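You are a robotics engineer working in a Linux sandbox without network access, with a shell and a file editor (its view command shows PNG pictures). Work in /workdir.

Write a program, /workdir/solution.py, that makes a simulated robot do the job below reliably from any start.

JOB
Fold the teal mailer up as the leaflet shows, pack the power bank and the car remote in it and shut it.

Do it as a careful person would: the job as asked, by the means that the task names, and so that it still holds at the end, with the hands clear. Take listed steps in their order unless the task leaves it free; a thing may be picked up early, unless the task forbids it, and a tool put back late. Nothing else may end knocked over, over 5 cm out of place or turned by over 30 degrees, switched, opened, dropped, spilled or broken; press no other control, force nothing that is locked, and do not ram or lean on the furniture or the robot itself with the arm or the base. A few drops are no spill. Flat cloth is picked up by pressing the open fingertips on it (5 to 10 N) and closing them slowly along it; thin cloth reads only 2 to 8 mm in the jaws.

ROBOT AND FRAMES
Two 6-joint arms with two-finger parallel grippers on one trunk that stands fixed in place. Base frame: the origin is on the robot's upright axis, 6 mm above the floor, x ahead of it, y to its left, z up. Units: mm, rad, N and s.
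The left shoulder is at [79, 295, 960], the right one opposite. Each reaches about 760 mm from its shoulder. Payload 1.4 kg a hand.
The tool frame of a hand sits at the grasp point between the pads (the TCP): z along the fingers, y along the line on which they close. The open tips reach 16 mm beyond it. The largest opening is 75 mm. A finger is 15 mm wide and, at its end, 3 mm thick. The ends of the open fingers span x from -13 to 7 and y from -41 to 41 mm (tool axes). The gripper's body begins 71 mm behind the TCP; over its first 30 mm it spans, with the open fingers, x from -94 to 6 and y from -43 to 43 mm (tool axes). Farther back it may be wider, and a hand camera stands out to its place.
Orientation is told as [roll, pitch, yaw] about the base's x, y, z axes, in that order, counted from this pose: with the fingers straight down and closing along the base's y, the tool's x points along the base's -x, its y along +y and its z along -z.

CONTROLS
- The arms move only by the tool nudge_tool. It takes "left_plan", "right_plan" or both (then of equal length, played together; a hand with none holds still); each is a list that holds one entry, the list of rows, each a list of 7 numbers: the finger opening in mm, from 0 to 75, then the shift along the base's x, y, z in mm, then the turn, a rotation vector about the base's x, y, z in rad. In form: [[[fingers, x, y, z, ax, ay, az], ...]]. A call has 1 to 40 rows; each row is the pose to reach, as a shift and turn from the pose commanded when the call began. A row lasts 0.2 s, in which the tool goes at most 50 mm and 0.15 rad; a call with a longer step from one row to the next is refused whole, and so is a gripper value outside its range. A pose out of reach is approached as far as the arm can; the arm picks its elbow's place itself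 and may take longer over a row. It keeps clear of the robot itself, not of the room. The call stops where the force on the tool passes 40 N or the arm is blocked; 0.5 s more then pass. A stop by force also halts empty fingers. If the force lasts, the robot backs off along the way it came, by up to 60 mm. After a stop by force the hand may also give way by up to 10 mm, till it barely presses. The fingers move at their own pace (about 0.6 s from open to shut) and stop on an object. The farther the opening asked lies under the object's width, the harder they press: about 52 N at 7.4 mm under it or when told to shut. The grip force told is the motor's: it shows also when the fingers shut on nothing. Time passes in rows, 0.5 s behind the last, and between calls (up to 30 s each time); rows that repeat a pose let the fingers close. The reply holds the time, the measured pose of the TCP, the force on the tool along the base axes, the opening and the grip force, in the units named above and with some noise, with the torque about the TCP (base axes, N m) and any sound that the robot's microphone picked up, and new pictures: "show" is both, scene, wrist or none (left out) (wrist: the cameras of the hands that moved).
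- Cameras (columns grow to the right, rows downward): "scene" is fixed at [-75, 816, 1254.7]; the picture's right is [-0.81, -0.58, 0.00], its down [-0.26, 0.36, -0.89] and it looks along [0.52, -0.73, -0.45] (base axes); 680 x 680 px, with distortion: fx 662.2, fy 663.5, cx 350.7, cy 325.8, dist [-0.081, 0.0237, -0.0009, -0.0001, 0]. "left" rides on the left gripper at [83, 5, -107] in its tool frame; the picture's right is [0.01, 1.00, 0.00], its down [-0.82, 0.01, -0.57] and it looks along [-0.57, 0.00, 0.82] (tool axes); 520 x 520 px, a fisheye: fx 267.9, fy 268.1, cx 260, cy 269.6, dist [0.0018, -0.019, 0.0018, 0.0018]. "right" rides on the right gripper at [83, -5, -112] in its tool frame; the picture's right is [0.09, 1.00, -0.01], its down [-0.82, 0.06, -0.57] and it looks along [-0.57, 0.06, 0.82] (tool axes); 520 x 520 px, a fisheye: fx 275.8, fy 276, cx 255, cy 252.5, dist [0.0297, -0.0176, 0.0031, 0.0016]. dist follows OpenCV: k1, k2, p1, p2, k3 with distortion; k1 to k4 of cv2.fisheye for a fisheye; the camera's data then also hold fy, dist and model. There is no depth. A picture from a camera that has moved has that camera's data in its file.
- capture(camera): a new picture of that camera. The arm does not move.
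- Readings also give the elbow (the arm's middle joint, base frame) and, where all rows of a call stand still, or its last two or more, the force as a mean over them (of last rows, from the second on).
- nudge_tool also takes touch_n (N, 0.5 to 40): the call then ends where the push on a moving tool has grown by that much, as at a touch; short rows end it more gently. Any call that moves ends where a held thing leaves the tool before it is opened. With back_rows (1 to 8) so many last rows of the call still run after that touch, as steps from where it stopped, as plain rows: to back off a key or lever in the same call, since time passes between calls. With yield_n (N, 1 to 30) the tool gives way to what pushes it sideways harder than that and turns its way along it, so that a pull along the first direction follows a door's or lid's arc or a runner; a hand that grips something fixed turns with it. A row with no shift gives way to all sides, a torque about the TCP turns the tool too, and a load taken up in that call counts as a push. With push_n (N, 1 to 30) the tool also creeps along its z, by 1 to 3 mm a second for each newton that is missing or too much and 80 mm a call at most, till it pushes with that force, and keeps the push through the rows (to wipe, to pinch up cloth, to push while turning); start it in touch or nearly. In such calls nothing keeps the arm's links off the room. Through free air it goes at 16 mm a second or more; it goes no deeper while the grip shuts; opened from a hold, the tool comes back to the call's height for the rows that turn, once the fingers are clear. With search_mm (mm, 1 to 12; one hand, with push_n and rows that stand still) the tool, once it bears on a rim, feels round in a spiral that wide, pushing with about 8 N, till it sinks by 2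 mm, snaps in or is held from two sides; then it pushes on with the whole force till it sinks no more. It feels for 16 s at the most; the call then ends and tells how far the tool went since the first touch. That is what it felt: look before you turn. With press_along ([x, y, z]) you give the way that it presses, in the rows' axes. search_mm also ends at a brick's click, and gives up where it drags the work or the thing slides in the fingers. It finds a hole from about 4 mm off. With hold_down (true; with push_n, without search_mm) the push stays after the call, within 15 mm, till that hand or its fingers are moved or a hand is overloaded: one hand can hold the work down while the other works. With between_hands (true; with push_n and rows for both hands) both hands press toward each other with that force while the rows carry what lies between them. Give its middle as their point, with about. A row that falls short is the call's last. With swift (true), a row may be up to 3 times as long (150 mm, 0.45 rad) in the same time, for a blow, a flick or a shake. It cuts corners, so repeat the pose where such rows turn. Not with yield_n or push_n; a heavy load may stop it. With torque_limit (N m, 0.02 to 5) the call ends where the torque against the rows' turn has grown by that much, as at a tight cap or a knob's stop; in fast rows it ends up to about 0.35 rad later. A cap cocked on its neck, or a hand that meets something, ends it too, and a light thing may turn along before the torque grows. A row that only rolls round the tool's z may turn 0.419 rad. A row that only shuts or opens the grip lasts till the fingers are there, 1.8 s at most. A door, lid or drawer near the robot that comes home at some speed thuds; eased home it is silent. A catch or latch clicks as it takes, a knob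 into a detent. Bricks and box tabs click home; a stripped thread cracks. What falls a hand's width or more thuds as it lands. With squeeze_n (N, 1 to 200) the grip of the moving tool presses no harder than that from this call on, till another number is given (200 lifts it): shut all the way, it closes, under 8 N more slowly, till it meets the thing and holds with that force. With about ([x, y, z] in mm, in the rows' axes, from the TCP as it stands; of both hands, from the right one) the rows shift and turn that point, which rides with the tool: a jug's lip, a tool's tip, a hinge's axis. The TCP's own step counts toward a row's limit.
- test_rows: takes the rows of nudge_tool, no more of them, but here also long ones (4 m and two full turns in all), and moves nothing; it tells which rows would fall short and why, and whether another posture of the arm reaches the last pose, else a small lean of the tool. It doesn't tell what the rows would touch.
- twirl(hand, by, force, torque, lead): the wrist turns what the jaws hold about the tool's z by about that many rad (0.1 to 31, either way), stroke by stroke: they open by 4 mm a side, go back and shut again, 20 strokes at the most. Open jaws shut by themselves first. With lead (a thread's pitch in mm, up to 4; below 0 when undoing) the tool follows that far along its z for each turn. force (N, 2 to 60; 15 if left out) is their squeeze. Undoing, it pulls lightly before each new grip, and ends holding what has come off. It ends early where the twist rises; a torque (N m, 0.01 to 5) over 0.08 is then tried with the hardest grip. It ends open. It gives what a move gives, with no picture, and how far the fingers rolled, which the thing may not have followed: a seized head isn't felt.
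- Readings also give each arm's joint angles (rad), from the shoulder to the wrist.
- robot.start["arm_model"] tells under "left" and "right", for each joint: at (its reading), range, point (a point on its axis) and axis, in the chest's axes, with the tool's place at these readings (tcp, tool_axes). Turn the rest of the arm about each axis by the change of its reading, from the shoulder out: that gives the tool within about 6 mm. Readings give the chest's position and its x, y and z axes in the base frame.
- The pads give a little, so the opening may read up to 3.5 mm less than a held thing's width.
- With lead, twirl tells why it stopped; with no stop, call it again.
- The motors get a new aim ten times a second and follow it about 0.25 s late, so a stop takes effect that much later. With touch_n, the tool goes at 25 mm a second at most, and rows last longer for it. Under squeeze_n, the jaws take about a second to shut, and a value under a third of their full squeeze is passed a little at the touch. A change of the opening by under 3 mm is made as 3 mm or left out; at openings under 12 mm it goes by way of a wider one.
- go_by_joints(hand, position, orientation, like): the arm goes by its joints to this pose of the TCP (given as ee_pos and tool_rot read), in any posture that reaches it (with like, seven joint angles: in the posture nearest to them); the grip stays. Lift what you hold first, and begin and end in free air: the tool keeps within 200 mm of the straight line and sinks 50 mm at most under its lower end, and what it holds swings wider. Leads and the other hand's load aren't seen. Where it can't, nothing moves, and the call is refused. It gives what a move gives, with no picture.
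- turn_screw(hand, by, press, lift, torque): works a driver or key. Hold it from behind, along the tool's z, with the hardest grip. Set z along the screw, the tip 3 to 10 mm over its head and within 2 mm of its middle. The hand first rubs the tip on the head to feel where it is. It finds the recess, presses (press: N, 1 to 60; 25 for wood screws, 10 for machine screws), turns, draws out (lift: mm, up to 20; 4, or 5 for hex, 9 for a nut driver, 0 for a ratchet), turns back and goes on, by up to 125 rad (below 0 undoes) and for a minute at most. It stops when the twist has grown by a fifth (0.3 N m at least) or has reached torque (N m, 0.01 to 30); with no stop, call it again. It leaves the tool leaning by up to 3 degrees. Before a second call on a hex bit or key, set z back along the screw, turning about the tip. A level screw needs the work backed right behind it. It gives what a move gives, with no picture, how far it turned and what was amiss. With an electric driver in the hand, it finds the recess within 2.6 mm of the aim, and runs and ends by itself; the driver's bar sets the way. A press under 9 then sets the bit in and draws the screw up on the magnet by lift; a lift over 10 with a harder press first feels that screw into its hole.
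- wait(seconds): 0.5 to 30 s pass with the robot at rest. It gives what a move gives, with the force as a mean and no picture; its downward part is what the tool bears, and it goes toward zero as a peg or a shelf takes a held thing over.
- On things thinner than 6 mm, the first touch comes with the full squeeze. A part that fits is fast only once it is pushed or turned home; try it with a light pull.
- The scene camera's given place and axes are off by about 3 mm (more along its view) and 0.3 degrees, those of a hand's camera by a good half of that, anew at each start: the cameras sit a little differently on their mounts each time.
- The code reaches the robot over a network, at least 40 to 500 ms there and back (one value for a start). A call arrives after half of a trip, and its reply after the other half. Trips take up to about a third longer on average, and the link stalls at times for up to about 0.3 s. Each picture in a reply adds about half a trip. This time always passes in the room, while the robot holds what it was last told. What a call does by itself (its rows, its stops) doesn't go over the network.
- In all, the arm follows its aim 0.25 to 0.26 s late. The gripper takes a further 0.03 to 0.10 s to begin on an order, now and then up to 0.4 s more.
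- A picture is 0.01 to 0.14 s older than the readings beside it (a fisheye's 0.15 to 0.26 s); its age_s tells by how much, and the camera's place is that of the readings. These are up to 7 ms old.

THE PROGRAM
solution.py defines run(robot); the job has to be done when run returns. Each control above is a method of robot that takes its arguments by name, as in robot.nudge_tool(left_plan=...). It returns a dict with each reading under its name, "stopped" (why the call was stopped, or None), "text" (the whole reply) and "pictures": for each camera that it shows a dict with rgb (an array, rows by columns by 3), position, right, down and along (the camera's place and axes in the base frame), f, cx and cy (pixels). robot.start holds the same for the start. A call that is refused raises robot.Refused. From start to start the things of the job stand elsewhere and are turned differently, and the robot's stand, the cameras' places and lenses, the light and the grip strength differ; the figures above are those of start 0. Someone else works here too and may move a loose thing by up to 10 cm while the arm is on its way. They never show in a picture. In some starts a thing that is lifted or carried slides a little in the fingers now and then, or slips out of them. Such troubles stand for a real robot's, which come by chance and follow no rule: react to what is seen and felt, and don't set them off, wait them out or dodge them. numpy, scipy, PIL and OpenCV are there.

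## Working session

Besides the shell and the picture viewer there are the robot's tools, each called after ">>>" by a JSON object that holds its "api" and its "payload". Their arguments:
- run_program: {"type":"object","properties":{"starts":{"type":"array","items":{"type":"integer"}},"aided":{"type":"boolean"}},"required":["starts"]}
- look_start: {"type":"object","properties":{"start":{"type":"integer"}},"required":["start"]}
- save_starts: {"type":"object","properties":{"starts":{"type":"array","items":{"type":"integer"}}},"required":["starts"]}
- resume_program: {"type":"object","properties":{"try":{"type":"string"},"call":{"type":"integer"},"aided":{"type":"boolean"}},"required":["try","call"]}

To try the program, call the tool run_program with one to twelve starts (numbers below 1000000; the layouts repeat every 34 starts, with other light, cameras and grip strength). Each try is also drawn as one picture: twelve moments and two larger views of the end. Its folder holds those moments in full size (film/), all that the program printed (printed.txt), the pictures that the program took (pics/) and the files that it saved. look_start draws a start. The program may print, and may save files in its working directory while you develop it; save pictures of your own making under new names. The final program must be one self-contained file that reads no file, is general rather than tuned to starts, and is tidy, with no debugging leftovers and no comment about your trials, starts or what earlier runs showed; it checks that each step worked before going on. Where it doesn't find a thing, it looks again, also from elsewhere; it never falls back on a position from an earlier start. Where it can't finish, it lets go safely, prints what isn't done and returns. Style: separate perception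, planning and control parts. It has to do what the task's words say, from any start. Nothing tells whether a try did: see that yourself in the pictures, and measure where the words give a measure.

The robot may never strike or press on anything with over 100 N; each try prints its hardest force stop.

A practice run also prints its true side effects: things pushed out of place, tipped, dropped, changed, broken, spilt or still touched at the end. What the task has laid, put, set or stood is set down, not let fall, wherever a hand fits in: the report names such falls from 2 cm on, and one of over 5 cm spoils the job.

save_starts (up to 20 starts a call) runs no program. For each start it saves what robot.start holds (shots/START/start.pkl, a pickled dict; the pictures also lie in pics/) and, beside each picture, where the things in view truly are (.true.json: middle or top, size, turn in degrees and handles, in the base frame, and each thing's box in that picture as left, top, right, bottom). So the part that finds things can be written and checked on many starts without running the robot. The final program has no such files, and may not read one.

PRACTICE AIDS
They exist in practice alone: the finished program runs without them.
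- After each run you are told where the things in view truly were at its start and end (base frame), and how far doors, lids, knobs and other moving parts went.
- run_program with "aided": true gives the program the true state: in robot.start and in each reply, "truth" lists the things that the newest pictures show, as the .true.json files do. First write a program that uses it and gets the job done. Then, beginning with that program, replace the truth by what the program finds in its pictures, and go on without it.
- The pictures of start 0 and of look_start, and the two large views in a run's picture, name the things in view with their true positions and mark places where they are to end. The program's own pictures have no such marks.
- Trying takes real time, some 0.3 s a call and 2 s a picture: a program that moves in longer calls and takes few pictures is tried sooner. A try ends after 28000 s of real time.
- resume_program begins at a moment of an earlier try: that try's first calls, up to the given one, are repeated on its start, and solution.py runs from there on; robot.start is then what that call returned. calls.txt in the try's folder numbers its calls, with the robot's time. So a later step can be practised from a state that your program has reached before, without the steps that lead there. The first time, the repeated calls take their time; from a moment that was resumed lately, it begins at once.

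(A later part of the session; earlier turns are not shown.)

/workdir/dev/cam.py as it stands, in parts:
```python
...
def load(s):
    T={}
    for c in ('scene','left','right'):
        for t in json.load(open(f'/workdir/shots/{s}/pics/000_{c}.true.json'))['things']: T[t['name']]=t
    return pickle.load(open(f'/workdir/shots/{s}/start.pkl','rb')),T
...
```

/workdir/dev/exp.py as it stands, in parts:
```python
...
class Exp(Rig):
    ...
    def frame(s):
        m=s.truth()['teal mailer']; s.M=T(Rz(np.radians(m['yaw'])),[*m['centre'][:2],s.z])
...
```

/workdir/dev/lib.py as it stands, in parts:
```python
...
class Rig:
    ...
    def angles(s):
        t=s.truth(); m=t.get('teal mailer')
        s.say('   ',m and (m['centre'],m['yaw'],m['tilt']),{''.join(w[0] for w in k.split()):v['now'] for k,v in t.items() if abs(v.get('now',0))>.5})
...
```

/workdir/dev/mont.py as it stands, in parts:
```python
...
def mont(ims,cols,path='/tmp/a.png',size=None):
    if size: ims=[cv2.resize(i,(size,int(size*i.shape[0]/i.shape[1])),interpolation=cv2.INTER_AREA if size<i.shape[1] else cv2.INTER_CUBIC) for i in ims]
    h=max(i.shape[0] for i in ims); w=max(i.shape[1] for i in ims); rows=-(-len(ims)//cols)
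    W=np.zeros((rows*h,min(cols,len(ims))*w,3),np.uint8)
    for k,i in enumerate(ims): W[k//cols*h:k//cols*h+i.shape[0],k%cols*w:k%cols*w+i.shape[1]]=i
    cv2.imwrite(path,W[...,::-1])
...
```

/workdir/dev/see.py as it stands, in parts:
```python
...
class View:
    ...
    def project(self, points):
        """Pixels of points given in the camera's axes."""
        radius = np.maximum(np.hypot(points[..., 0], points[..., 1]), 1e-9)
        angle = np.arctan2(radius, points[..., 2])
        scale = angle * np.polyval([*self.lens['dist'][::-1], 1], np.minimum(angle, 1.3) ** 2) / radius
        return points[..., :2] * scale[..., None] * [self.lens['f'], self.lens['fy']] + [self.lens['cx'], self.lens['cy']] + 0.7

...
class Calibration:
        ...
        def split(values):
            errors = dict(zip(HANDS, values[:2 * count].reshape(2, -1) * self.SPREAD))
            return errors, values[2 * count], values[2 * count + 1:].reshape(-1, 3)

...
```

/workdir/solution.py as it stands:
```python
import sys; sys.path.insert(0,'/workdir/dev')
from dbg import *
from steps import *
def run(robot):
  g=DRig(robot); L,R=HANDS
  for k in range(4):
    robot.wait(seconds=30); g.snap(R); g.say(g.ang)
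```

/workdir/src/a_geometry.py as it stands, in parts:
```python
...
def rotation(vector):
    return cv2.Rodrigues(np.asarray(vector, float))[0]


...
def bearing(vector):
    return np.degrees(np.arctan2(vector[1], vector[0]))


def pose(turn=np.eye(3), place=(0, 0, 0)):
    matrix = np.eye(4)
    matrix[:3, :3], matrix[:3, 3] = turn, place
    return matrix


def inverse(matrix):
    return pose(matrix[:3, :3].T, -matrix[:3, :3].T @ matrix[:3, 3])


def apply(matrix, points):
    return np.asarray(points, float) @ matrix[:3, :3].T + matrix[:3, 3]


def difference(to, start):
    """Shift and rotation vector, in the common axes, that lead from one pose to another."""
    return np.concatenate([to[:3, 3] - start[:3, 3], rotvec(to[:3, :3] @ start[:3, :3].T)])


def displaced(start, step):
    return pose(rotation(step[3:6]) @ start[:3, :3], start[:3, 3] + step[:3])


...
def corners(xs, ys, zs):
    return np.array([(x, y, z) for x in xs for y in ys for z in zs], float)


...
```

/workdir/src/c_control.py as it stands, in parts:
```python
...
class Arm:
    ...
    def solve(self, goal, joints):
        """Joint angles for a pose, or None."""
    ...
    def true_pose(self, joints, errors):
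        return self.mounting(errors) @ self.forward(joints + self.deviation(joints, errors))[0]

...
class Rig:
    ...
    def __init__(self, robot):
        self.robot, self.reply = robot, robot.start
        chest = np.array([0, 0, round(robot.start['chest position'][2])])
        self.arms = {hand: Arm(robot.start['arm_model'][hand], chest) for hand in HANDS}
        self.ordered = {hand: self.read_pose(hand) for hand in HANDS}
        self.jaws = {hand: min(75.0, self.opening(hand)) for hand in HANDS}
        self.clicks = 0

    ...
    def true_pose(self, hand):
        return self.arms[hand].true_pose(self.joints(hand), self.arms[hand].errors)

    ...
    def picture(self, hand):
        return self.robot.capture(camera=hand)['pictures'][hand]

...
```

View /tmp/a.png

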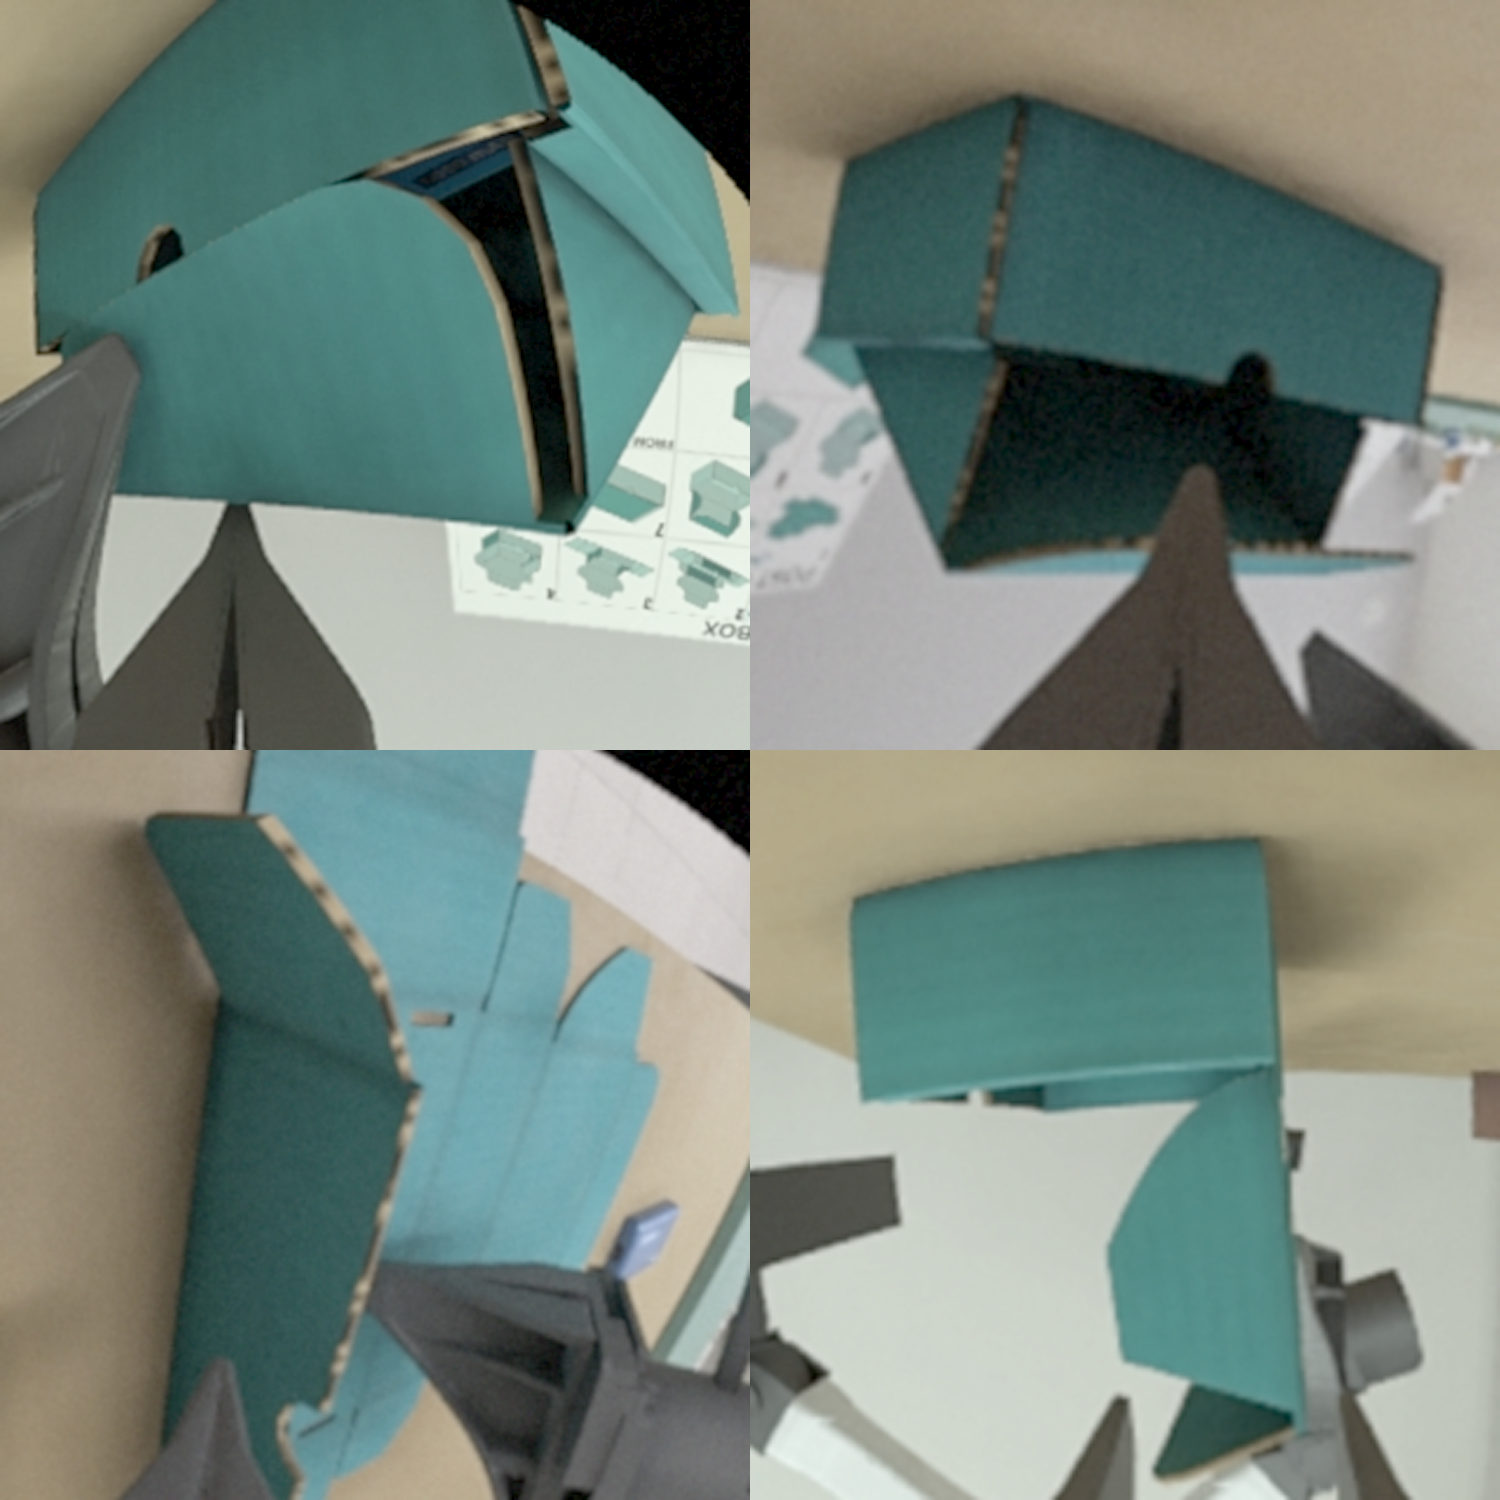

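```bash
cd /workdir/src && cat > b_shapes.py <<'EOF'
# ================================================================ shapes
# The mailer's frame has its origin in the middle of the floor panel, x to the box's right and y toward the lid.

CARD = 3.0
WALL = 58.0
FRONT, BACK, SIDE = -52.5, 52.5, 88.3
EAR, WING, LID, TUCK, TUCK_END = 85.0, 77.5, 110.5, 212.3, 264.0

Panel = namedtuple('Panel', 'parent point axis outline')
Mailer = namedtuple('Mailer', 'place angles')


def blank_panels():
    """Each panel's parent, crease and outline in the flat blank."""
    def whole(half):
        return half + [(-x, y) for x, y in half[::-1]]

    found = {
        'floor': (None, (0, 0), (1, 0), whole([(SIDE, FRONT), (SIDE, BACK)])),
        'front': ('floor', (0, FRONT), (-1, 0),
                  whole([(3, -101), (7, -103.5), (9.2, -106.6), (10, -LID), (EAR, -LID), (EAR, FRONT)])),
        'back': ('floor', (0, BACK), (1, 0), whole([(EAR, BACK), (EAR, LID)])),
        'lid': ('back', (0, LID), (1, 0), whole([(WING, LID), (WING, TUCK)])),
        'tuck': ('lid', (0, TUCK), (1, 0),
                 whole([(72.8, TUCK), (72.8, 243), (71, 251), (67, 257.5), (61, 262), (53, TUCK_END)])),
    }
    ear = [(EAR, 55.5), (131, 55.5), (133.5, 58), (133.5, 92.2), (109, 106.8), (EAR, 108.5)]
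    for name, s in ((LEFT, -1), (RIGHT, 1)):
        for part, parent, crease, outline in (
                ('front ear', 'front', EAR, [(x, -y) for x, y in ear[::-1]]),
                ('back ear', 'back', EAR, ear),
                ('outer', 'floor', SIDE, [(SIDE, -54), (146.3, -54), (146.3, 54), (SIDE, 54)]),
                ('top', name + ' outer', 146.3, [(146.3, -50), (153.2, -50), (153.2, 50), (146.3, 50)]),
                ('inner', name + ' top', 153.2, [(153.2, -49.7), (209.2, -46.7), (209.2, 46.7), (153.2, 49.7)]),
                ('wing', 'lid', WING, [(WING, 112.5), (92, 117.2), (106, 127.6), (117.3, 141.6), (126.2, 156.3),
                                       (126.2, 188.6), (WING, 205.9)])):
            found[name + ' ' + part] = (parent, (s * crease, 0), (0, -s), [(s * x, y) for x, y in outline][::s])
    return {name: Panel(parent, np.r_[point, 0.0], np.r_[axis, 0.0], np.c_[outline, np.zeros(len(outline))])
            for name, (parent, point, axis, outline) in found.items()}


PANELS = blank_panels()
FLAT = dict.fromkeys(PANELS, 0.0)


def unfold(mailer):
    """For each panel, the transform from the flat blank to where the panel is."""
    placed = {None: mailer.place}
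    for name, panel in PANELS.items():
        turn = rotation(panel.axis * np.radians(mailer.angles[name]))
        placed[name] = placed[panel.parent] @ pose(turn, panel.point - turn @ panel.point)
    return np.array([placed[name] for name in PANELS])


def carried(placed, owners, points):
    """Points of the flat blank, each taken along by the panel that it belongs to."""
    return np.einsum('nij,nj->ni', placed[owners, :3, :3], points) + placed[owners, :3, 3]


def hangs_on(name, crease):
    return name is not None and (name == crease or hangs_on(PANELS[name].parent, crease))


class Blank:
    """The flat blank as a raster of panel numbers, and as points on its faces and along its panels' rims."""

    CELL, HALF = 0.5, 600

    def __init__(self):
        self.raster = np.full((2 * self.HALF, 2 * self.HALF), -1, np.int16)
        rims = []
        for number, panel in enumerate(PANELS.values()):
            cv2.fillPoly(self.raster, [self.cells(panel.outline)], number)
            for start, end in zip(panel.outline, np.roll(panel.outline, -1, axis=0)):
                length = np.linalg.norm(end - start)
                along = (end - start) / length
                if length > 7:
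                    rims += [(number, start + along * distance, along)
                             for distance in np.linspace(2.5, length - 2.5, int(length / 5) + 1)]
        self.rim_owners, self.rim, self.along = map(np.array, zip(*rims))
        self.outward = np.cross(self.along, UP)
        self.creased = self.panel_at(self.rim + 0.8 * self.outward) >= 0
        grid = corners(np.arange(-210, 211, 4), np.arange(-110, 265, 4), [0])
        self.face = grid[self.panel_at(grid) >= 0]
        self.face_owners = self.panel_at(self.face)

    def cells(self, points):
        return np.clip(np.round(points[..., :2] / self.CELL) + self.HALF, 0, 2 * self.HALF - 1).astype(np.int32)

    def panel_at(self, points):
        cells = self.cells(points)
        return self.raster[cells[..., 1], cells[..., 0]]

    def first_hit(self, placed, points):
        """Where the rays from the origin through the points first meet a panel, as a share of the way to them."""
        turns = placed[:, :3, :3]
        eyes, rays = -placed[:, None, :3, 3] @ turns, points @ turns
        share = -eyes[..., 2] / (rays[..., 2] + 1e-12)
        met = self.panel_at(eyes + rays * share[..., None]) == np.arange(len(placed))[:, None]
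        return np.where(met & (share > 0), share, np.inf).min(axis=0)


BLANK = Blank()


def gripper_parts(opening):
    """Corner points of the convex parts of a gripper, in its tool frame."""
    finger = np.array([(7, 0, 16), (-4, 0, 16), (7, 3, 16), (-4, 3, 16), (7, 0, -53), (7, 21, -53), (7, 20, -41),
                       (-55, 0, -31), (-55, 14, -31), (-55, 21, -53)]) + [0, opening / 2, 0]
    return [finger, finger * [1, -1, 1], corners((-98, 8), (-62, 62), (-42, -100))]


def wrist_parts():
    """Corner points of the wrist and of the camera on its boom, in the tool frame."""
    return [corners((-115, 27), (-70, 70), (-125, -270)), corners((-85, 105), (-25, 25), (-85, -135))]
EOF
cat > d_perception.py <<'EOF'
# ================================================================ perception

class View:
    """A hand camera's picture, with the state of the arm that took it."""

    def __init__(self, picture, hand, joints, read_pose):
        self.hand, self.joints = hand, joints
        self.focal = np.array([picture['f'], picture['fy']])
        self.centre = np.array([picture['cx'], picture['cy']]) + 0.7
        self.distortion = [*picture['dist'][::-1], 1]
        u, _, v = np.linalg.svd(np.array([picture['right'], picture['down'], picture['along']]).T)
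        self.camera = pose(u @ v, picture['position'])
        self.mount = inverse(read_pose) @ self.camera
        self.rgb = cv2.GaussianBlur(picture['rgb'].astype(np.float32), (0, 0), 0.7)
        red, green, blue = np.moveaxis(self.rgb, 2, 0)
        self.strength = np.clip(green - red, -8, None)
        self.teal = ((green - red) / (green + red + 10) > 0.15) & (blue < 1.25 * green + 3) & (blue > 0.7 * green)
        self.clear = np.zeros(red.shape, np.uint8)
        cv2.circle(self.clear, self.centre.astype(int), int(1.03 * self.focal[0]), 1, -1)

    def project(self, points):
        """Pixels of points given in the camera's axes."""
        radius = np.maximum(np.hypot(points[..., 0], points[..., 1]), 1e-9)
        angle = np.arctan2(radius, points[..., 2])
        scale = angle * np.polyval(self.distortion, np.minimum(angle, 1.3) ** 2) / radius
        return points[..., :2] * scale[..., None] * self.focal + self.centre

    def pixels(self, points):
        return self.project(apply(inverse(self.camera), points))

    def hide(self, parts):
        """Rule out the pixels behind convex parts, given by their corners in the base frame."""
        blend = np.linspace(0, 1, 6)[:, None, None, None]
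        for part in parts:
            filled = apply(inverse(self.camera), (part[:, None] * blend + part * (1 - blend)).reshape(-1, 3))
            ahead = filled[filled[:, 2] > 0]
            if len(ahead):
                cv2.fillConvexPoly(self.clear, cv2.convexHull(self.project(ahead).astype(np.int32)), 0)
        self.clear = cv2.erode(self.clear, np.ones((13, 13), np.uint8), borderValue=0)

    @staticmethod
    def sample(image, pixels, order=0):
        return ndimage.map_coordinates(image, [pixels[..., 1], pixels[..., 0]], order=order)

    def teal_ends(self, pixels, normals, reach):
        """How far along each normal the teal ends, and whether it ends within reach at all."""
        steps = np.arange(-reach - 2.5, reach + 2.51, 0.5)
        line = pixels[:, None] + normals[:, None] * steps[:, None]
        strength, teal, clear = (np.lib.stride_tricks.sliding_window_view(self.sample(image, line, order), 11, axis=1)
                                 for image, order in ((self.strength, 1), (self.teal, 0), (self.clear, 0)))
        ends = teal[..., 1] & ~teal[..., 6:].all(axis=2) & (clear[..., 0] & clear[..., -1] > 0)
        drop = (strength[..., 4] - strength[..., 6]) * ends
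        best = np.arange(len(pixels)), (drop * np.exp(-0.5 * (steps[5:-5] / reach) ** 2)).argmax(axis=1)
        window = strength[best]
        window[:, 5:] = np.minimum.accumulate(window[:, 5:], axis=1)
        share = (window.mean(axis=1) - window[:, -1]) / np.maximum(window[:, 0] - window[:, -1], 1)
        return steps[5:-5][best[1]] + 5.5 * (np.clip(share, 0.2, 0.8) - 0.43), drop[best] > 2.5

    def match_rims(self, mailer, reach, chosen=slice(None)):
        """Pair the rim points that should show, as outline or as a brown cut edge, with where the teal ends."""
        placed = inverse(self.camera) @ unfold(mailer)
        owners, points, along, outward, creased = (
            values[chosen] for values in (BLANK.rim_owners, BLANK.rim, BLANK.along, BLANK.outward, BLANK.creased))
        to_eye = np.linalg.inv(placed)[owners, :3, 3] - points
        distance = np.linalg.norm(to_eye, axis=1, keepdims=True)
        aside = np.cross(along, to_eye) * np.sign(to_eye[:, 2:] + 1e-9)
        aside /= np.linalg.norm(aside, axis=1, keepdims=True)
        points = points + CARD / 2 * np.where(creased[:, None], aside, np.sign(to_eye[:, 2:]) * UP)
        seen = carried(placed, owners, points)
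        pixel = carried(placed, owners, points + aside * distance / self.focal[0]) - seen
        unhidden = BLANK.first_hit(placed, seen) > 1 - 2 / distance[:, 0]
        outline = np.all([np.isinf(BLANK.first_hit(placed, seen + pixel * far)) for far in (3, 7, 11)], axis=0)
        cut_shows = ~creased & (CARD * (to_eye * outward).sum(axis=1) * self.focal[0] > 1.2 * distance[:, 0] ** 2)
        pixels = self.project(seen)
        tangents = self.project(carried(placed, owners, points + along)) - pixels
        normals = tangents[:, ::-1] * [1, -1] / (np.linalg.norm(tangents, axis=1, keepdims=True) + 1e-9)
        normals *= np.sign(((self.project(seen + pixel) - pixels) * normals).sum(axis=1, keepdims=True))
        due = unhidden & (outline | cut_shows & (reach < 10)) & (self.sample(self.clear, pixels) > 0)
        offsets, found = self.teal_ends(pixels[due], normals[due], reach)
        ends = pixels[due] + normals[due] * offsets[:, None]
        return Matches(owners[due][found], points[due][found], ends[found], normals[due][found], due.sum())

    def rim_errors(self, placed, matches):
        pixels = self.pixels(carried(placed, matches.owners, matches.points))
        return ((pixels - matches.pixels) * matches.normals).sum(axis=1)


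Matches = namedtuple('Matches', 'owners points pixels normals due')


def robust_step(errors, spread, pull, scale):
    """A Gauss-Newton step under a Cauchy loss and a Gaussian prior centred on `pull`, and its covariance."""
    size = len(spread)
    base = errors(np.zeros(size))
    jacobian = np.array([(errors(change) - base) * 1e3 for change in np.diag(spread) * 1e-3]).T
    step = np.zeros(size)
    for _ in range(8):
        weighted = jacobian.T / (1 + ((base + jacobian @ step) / scale) ** 2) / (2 * scale) ** 2
        covariance = np.linalg.inv(weighted @ jacobian + np.eye(size))
        step = covariance @ (pull / spread - weighted @ base)
    return step * spread, covariance * np.outer(spread, spread)


def fit_mailer(views, expected, spread, loose, reaches):
    """Fit the mailer's place and its `loose` creases to the pictures.

    Gives the mailer, the covariance of its place, and how many rim points were found of how many were due.
    """
    def changed(step):
        bent = {name: mailer.angles[name] + by for name, by in zip(loose, step[6:])}
        return Mailer(displaced(mailer.place, step), {**mailer.angles, **bent})

    def errors(step):
        placed = unfold(changed(step))
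        return np.concatenate([view.rim_errors(placed, found) for view, found in zip(views, matches)])

    mailer, spread = expected, np.array([*spread, *loose.values()], float)
    for reach in reaches:
        matches = [view.match_rims(mailer, reach) for view in views]
        pull = [*difference(expected.place, mailer.place), *(expected.angles[name] - mailer.angles[name] for name in loose)]
        step, covariance = robust_step(errors, spread, np.array(pull), 0.2 * reach)
        mailer = changed(step)
    found = (np.abs(errors(np.zeros(len(spread)))) < 1.5).sum()
    return mailer, covariance[:6, :6], found, sum(some.due for some in matches)


def search_crease(views, mailer, crease, low, high):
    """The mailer with one crease at the angle, within a range, at which most of the rims beyond it are found."""
    chosen = np.array([hangs_on(name, crease) for name in PANELS])[BLANK.rim_owners]
    trials = [Mailer(mailer.place, {**mailer.angles, crease: angle}) for angle in np.arange(low, high + 1, 3.0)]
    scores = [sum(len(some.owners) - 0.35 * some.due for some in (view.match_rims(trial, 3, chosen) for view in views))
              for trial in trials]
    return trials[int(np.argmax(ndimage.gaussian_filter1d(scores, 0.8)))]


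def search_place(views, angles, height, yaws):
    """Rough place of a mailer of known shape: where, layer by layer, most of it falls on teal."""
    cell, half, layer = 5, 60, 30
    xs, ys = np.arange(-150, 1000, cell), np.arange(-700, 700, cell)
    points = carried(unfold(Mailer(np.eye(4), angles)), BLANK.face_owners, BLANK.face)
    levels = np.round(points[:, 2] / layer) * layer
    evidence = {}
    for level in np.unique(levels):
        grid = np.stack(np.meshgrid(xs, ys, [height + level]), -1)[:, :, 0]
        evidence[level] = sum(view.sample(view.clear * (2 * view.teal.astype(np.float32) - 1), view.pixels(grid))
                              for view in views)
    best = -np.inf, None
    for yaw in yaws:
        cells, total = np.round((points @ rz(yaw).T)[:, :2] / cell).astype(int) + half, 0
        for level, seen in evidence.items():
            shape = np.zeros((2 * half + 1, 2 * half + 1), np.float32)
            np.add.at(shape, tuple(cells[np.abs(points[:, 2] - level) < 4].T[::-1]), 1 if level == 0 else layer / 8)
            total = total + cv2.matchTemplate(seen, shape, cv2.TM_CCORR)
        _, score, _, (column, row) = cv2.minMaxLoc(total)
        if score > best[0]:
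            best = score, pose(rz(yaw), [xs[column + half], ys[row + half], height])
    return best[1]


class Calibration:
    """The arms' and cameras' errors, the table's height and the blank's places, adjusted to sightings of the blank."""

    SPREAD = np.array([0.015] * 3 + [0.05, 0.015, 0.06] + [0.015] * 3 + [6, 4, 3, 0.008, 0.015, 0.01]
                      + [2, 2, 3] + [0.005] * 3)
    SLACK = np.diag([0.4] * 3 + [0.002] * 3) ** 2

    def __init__(self, arms, height):
        self.arms, self.height = arms, height
        self.errors = {hand: np.zeros(len(self.SPREAD)) for hand in HANDS}
        self.places, self.sightings = [], []

    def camera(self, view, change=0):
        errors = self.errors[view.hand] + change
        tool = self.arms[view.hand].true_pose(view.joints, errors)
        return tool @ view.mount @ pose(rotation(errors[18:]), errors[15:18])

    def place(self, index=-1):
        x, y, yaw = self.places[index]
        return pose(rotation(UP * yaw), [x, y, self.height])

    def add(self, view, place, covariance, moved):
        """Take in where a view shows the blank; `moved` tells that it no longer lies where it was last seen."""
        lever = np.eye(6)
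        lever[:3, 3:] = np.cross(np.eye(3), place[:3, 3] - view.camera[:3, 3]).T
        weight = np.linalg.cholesky(np.linalg.inv(covariance + lever @ self.SLACK @ lever.T)).T
        if moved:
            self.places.append(np.array([*place[:2, 3], np.radians(bearing(place[:, 0]))]))
        self.sightings.append((view, inverse(view.camera) @ place, weight, len(self.places) - 1))
        for _ in range(2):
            self.adjust()

    def adjust(self):
        count = len(self.SPREAD)
        size = 2 * count + 1 + 3 * len(self.places)
        information = np.diag(np.where(np.arange(size) < 2 * count, 1, 1e-6))
        pull = np.zeros(size)
        pull[:2 * count] = -np.concatenate([self.errors[hand] / self.SPREAD for hand in HANDS])
        for view, seen, weight, index in self.sightings:
            misfit, *varied = (difference(self.camera(view, change) @ seen, self.place(index))
                               for change in [0, *np.diag(self.SPREAD) * 1e-3])
            jacobian = np.zeros((6, size))
            jacobian[:, HANDS.index(view.hand) * count + np.arange(count)] = (varied - misfit).T * 1e3
            jacobian[[2, 0, 1, 5], 2 * count + np.array([0, 3 * index + 1, 3 * index + 2, 3 * index + 3])] = -1
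            jacobian, misfit = weight @ jacobian, weight @ misfit
            weighted = jacobian.T / np.sqrt(1 + (misfit / 3) ** 2)
            information += weighted @ jacobian
            pull -= weighted @ misfit
        step = np.linalg.solve(information, pull)
        for hand, change in zip(HANDS, step[:2 * count].reshape(2, -1)):
            self.errors[hand] = self.errors[hand] + change * self.SPREAD
            self.arms[hand].errors = self.errors[hand]
        self.height += step[2 * count]
        self.places = list(self.places + step[2 * count + 1:].reshape(-1, 3))
EOF
cat > ../build.py <<'EOF'
import glob,sys
def source(): return '\n\n'.join(open(f).read().rstrip()+'\n' for f in sorted(glob.glob('/workdir/src/[a-z]_*.py')))
if __name__=='__main__':
    open('/workdir/dev/prog.py','w').write(source())
    if sys.argv[1:]==['final']: open('/workdir/solution.py','w').write(source())
EOF
cd .. && python3 build.py && cat > dev/t5.py <<'EOF'
import sys,time; sys.path.insert(0,'/workdir/dev')
from prog import *
import pickle,cam
np.set_printoptions(suppress=True,linewidth=200,precision=1)
d=sys.argv[1]; n=int(d.split('start')[-1]); S,T=cam.load(n)
class Rb: start=S
g=Rig(Rb); V=pickle.load(open(d+'/views.pkl','rb'))
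C=Calibration(g.arms,740.)
print(T['teal mailer'])
for tag,h,pic,read,q,op,*_ in V:
    t=time.time()
    v=View(pic,h,g.arms[h].solve(read,q),read); v.camera=C.camera(v); tool=v.camera@inverse(v.mount); v.hide([apply(tool,p) for p in gripper_parts(op)])
    M=search_place([v],FLAT,C.height,range(0,360,4)) if tag=='high' else C.place()
    m,cov,f,due=fit_mailer([v],Mailer(M,FLAT),(30,30,30,.1,.1,.1),{},(24,24,16,12,8,5,3,3,2)); t1=time.time()-t
    dd=difference(m.place,M)
    if f>80: C.add(v,m.place,cov,not C.places)
    print(h,tag,f,due,'move',dd[:3],np.degrees(dd[3:]),'%.1f %.1fs'%(t1,time.time()-t),C.places[-1],'%.1f'%C.height)
for h in HANDS: print(h,C.errors[h]/C.SPREAD)
print(np.array([np.linalg.norm(apply(inverse(C.place(i))@C.camera(v)@inverse(v.mount),tip())-apply(inverse(s)@inverse(v.mount),tip())) for v,s,w,i in C.sightings]))
EOF
python3 dev/t5.py runs/027_start27; python3 dev/t5.py runs/027_start0 | tail -8
```

```text
{'name': 'teal mailer', 'centre': [452.0, -17.0, 734.0], 'size': [176.0, 105.0, 3.0], 'yaw': -91.0, 'tilt': 0, 'foot_top_z': [732.0, 735.0], 'box': [286, 201, 400, 270]}
left high 157 157 move [-0.3 -1.1  1.8] [-1.9 -2.1  1.3] 0.2 0.3s [433.  -22.8  -1.7] 732.1
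left (0, 10, 0, 1) 138 149 move [12.6  4.   2.8] [-0.4 -0.3 -0.2] 0.1 0.1s [445.8 -22.6  -1.6] 721.8
left (0, 10, 80, 0) 143 155 move [-1.3 -0.7 -1.8] [-0.  -0.1  0.3] 0.1 0.1s [445.  -24.4  -1.6] 722.0
left (0, 45, 85, 0) 135 169 move [-1.2  1.   4.6] [-0.4  0.1  0.2] 0.1 0.1s [444.  -23.5  -1.6] 730.7
left (70, 40, 0, 0) 235 269 move [-2.7 -2.2 -0.8] [-0.   0.2  0.2] 0.1 0.1s [443.2 -23.   -1.6] 729.0
left (75, 40, -75, 0) 140 158 move [-2.1  2.8 -0.9] [0.3 0.3 0.1] 0.1 0.2s [442.  -21.9  -1.6] 731.8
left (0, -15, 0, 3) 85 90 move [-2.6 -1.  -1. ] [ 0.4 -0.8 -0.1] 0.1 0.1s [441.4 -21.8  -1.6] 732.4
left (0, 30, 0, 0) 257 281 move [-1.   0.4  0.4] [ 0.2  0.4 -0. ] 0.1 0.1s [440.9 -21.6  -1.6] 734.9
left (-75, 40, 75, 0) 159 170 move [5.5 1.  1.2] [-0.3 -0.2 -0.1] 0.1 0.1s [441.5 -21.9  -1.6] 732.5
left (-70, 40, 0, 0) 239 258 move [1.6 0.3 0.1] [ 0.2  0.1 -0.1] 0.1 0.2s [441.9 -22.4  -1.6] 732.8
left (0, 45, -85, 0) 152 168 move [-1.  -1.2 -1.2] [0.4 0.2 0.3] 0.1 0.1s [441.1 -23.   -1.6] 731.9
left (0, 10, -80, 0) 124 135 move [-1.   0.9 -1.8] [0.1 0.1 0.1] 0.1 0.1s [440.7 -22.9  -1.6] 732.1
left (0, 0, 0, 1) 142 144 move [-2.3  1.4 -0.5] [-0.1 -0.6  0. ] 0.1 0.2s [440.6 -23.1  -1.6] 731.8
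left shut 235 243 move [-3.2  6.2 -3.1] [ 0.5  0.2 -0.3] 0.1 0.2s [439.6 -22.7  -1.6] 733.3
right high 240 243 move [-1.6  2.4 -1.7] [-0.4  0.6  1.4] 0.2 0.3s [448.5 -16.9  -1.6] 733.9
right (0, 10, 0, 0) 161 176 move [1.4 0.8 1.9] [ 0.4 -0.   0.1] 0.1 0.2s [449.4 -16.4  -1.6] 733.3
right (0, 10, 80, 0) 121 133 move [2.6 7.5 2.3] [ 0.2 -0.5  0.2] 0.1 0.2s [446.8 -15.5  -1.6] 733.8
right (0, 45, 85, 0) 148 161 move [0.3 0.7 0.3] [ 0.4 -0.  -0.1] 0.1 0.2s [447.1 -15.4  -1.6] 733.3
right (70, 40, 0, 0) 249 267 move [-1.3  0.4 -0.1] [0.  0.1 0.1] 0.1 0.2s [447.1 -15.2  -1.6] 733.4
right (75, 40, -75, 0) 185 200 move [-1.7  1.8  0.7] [0.  0.2 0.2] 0.1 0.2s [447.5 -15.1  -1.6] 734.2
right (0, -15, 0, 2) 112 112 move [-1.3 -1.1  1. ] [-0.1 -0.5 -0. ] 0.1 0.2s [447.5 -14.8  -1.6] 734.5
right (0, 30, 0, 0) 279 308 move [-0.7  0.7 -0.1] [-0.1  0.1 -0. ] 0.1 0.3s [447.4 -14.7  -1.6] 734.6
right (-75, 40, 75, 0) 131 157 move [-0.4  0.9 -0.1] [-0.1 -0.2  0.2] 0.1 0.2s [447.5 -14.7  -1.6] 734.5
right (-70, 40, 0, 0) 252 292 move [0.8 1.3 0.7] [ 0.1 -0.1 -0. ] 0.1 0.2s [447.6 -14.6  -1.6] 734.6
right (0, 45, -85, 0) 187 214 move [ 1.2 -1.  -0.8] [ 0.1  0.1 -0. ] 0.1 0.3s [447.4 -14.9  -1.6] 734.2
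right (0, 10, -80, 0) 161 169 move [ 0.   0.8 -0.7] [-0.1 -0.   0.1] 0.1 0.3s [447.4 -14.9  -1.6] 734.3
right (0, 0, 0, 0) 188 190 move [-0.9  0.6  0.5] [-0.1 -0.   0.1] 0.1 0.3s [447.4 -14.9  -1.6] 734.2
right shut 175 183 move [-1.3 -4.3 -0.6] [-0.6 -0.  -0. ] 0.1 0.3s [447.2 -15.2  -1.6] 734.6
left [-0.5  0.1  0.2  0.8 -0.1  1.2  1.2  0.2  1.   0.6  0.6  0.3  0.7 -0.9  0.3 -0.6 -0.1  0.1 -0.9  0.7  0.8]
right [ 0.2 -0.  -0.1 -0.2 -0.8  0.   0.8  0.4  0.7 -0.6 -0.6 -0.3 -0.9 -1.1  0.1  1.7  0.7 -0.3 -0.9  0.7 -0. ]
[2.  3.2 1.1 0.4 0.4 1.3 4.  0.7 4.5 2.2 1.2 1.5 3.8 4.1 0.5 2.5 0.8 0.6 0.6 0.8 1.8 0.8 0.5 1.  1.3 1.  1.3 3.4]
right (-70, 40, 0, 0) 253 302 move [1.2 0.6 0.8] [ 0.2 -0.1  0.1] 0.1 0.2s [454.6  -2.2   1.4] 737.4
right (0, 45, -85, 0) 148 172 move [-0.3 -0.1 -0.2] [ 0.1 -0.1  0.2] 0.1 0.2s [454.7  -2.2   1.4] 737.3
right (0, 10, -80, 0) 159 171 move [ 0.1  0.2 -0.3] [ 0.1 -0.1  0.1] 0.1 0.3s [454.6  -2.3   1.4] 737.4
right (0, 0, 0, 0) 201 209 move [0.  0.  0.2] [-0.  0.  0.] 0.1 0.3s [454.6  -2.3   1.4] 737.3
right shut 196 202 move [ 0.1 -1.5 -0.3] [-0.4 -0.3  0.2] 0.1 0.3s [454.5  -2.4   1.4] 737.4
left [-0.5 -0.  -0.1  1.2  0.2 -1.   0.8  0.3  1.   0.7  0.3 -0.5 -0.  -0.7  0.3 -0.3  1.3  0.4 -1.3  0.7  0.7]
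right [ 0.5  0.2 -0.1 -0.4 -0.6  1.2  0.8  0.5  0.7 -0.7 -0.3  0.5 -0.7 -1.2  0.3 -0.4  1.4 -0.3 -0.7 -0.1  0.2]
[0.4 1.6 0.8 0.5 0.4 0.8 1.4 0.5 0.6 1.1 1.5 1.1 1.5 1.7 1.3 0.6 0.6 0.3 0.3 0.7 1.2 0.6 0.7 0.8 0.4 0.3 0.2 0.9]
```

```bash
cd /workdir && cp runs/027_start27/cal.pkl /tmp/cal27.pkl && python3 dev/t1.py runs/027_start27 | tail -28 | awk -F'tip' '{printf "%s",$2} END{print ""}'; cat > dev/draw.py <<'EOF'
from prog import *
def draw(v,m,reach=2,scale=1,gamma=.7):
    im=(255*(v.rgb/255.)**gamma).astype(np.uint8); im[v.clear==0]//=2
    im=cv2.resize(im,None,fx=scale,fy=scale,interpolation=cv2.INTER_CUBIC)
    if m is not None:
        P=unfold(m); mt=v.match_rims(m,reach); e=v.rim_errors(P,mt)
        c=lambda p:tuple(np.round(((p+.5)*scale-.5)*8).astype(int).tolist())
        for p in v.pixels(carried(P,BLANK.rim_owners,BLANK.rim)): cv2.circle(im,c(p),4,(255,0,255),-1,cv2.LINE_AA,3)
        for p,n,k in zip(mt.pixels,mt.normals,e): cv2.line(im,c(p),c(p+n*k*8),(255,255,0) if k>0 else (255,0,0),2 if scale>1 else 1,cv2.LINE_AA,3)
    return im
EOF
cat >> dev/t5.py <<'EOF'
from draw import draw; from mont import mont
mont([draw(v,Mailer(v.camera@s,FLAT),2,1.5) for v,s,w,i in [C.sightings[k] for k in (1,8,12,15)]],2)
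EOF
python3 dev/t5.py runs/027_start27 >/dev/null
```

```text
 [-0.4 -1.6 -0.6] [1.1 3.3 0.4] [ 0.8  0.1 -0.7] [ 0.  -0.1  0.2] [ 0.2 -0.   0.1] [-1.1  0.1 -0.4] [ 0.  -3.2  0.5] [ 0.1 -0.2  0.5] [-0.5  4.6  1.2] [-0.   2.3  0.5] [ 1.2 -0.3 -0.4] [-0.3 -0.1 -1.4] [-1.  -3.2 -0.9] [-4.1 -0.3  0.6] [-0.2  0.1 -0.5] [ 2.   1.5 -0.6] [-0.5  0.2  0.4] [-0.1 -0.6  0.2] [0.1 0.2 0.6] [-0.8  0.2  0.3] [ 1.3 -1.2  0.1] [-0.4 -0.6 -0.2] [-0.3 -0.2 -0. ] [-0.8  0.3  0.1] [ 1.1  0.4 -0.5] [-0.8  0.1 -0.5] [-0.8 -0.7  0.4] [ 1.6 -1.2  2. ]
```

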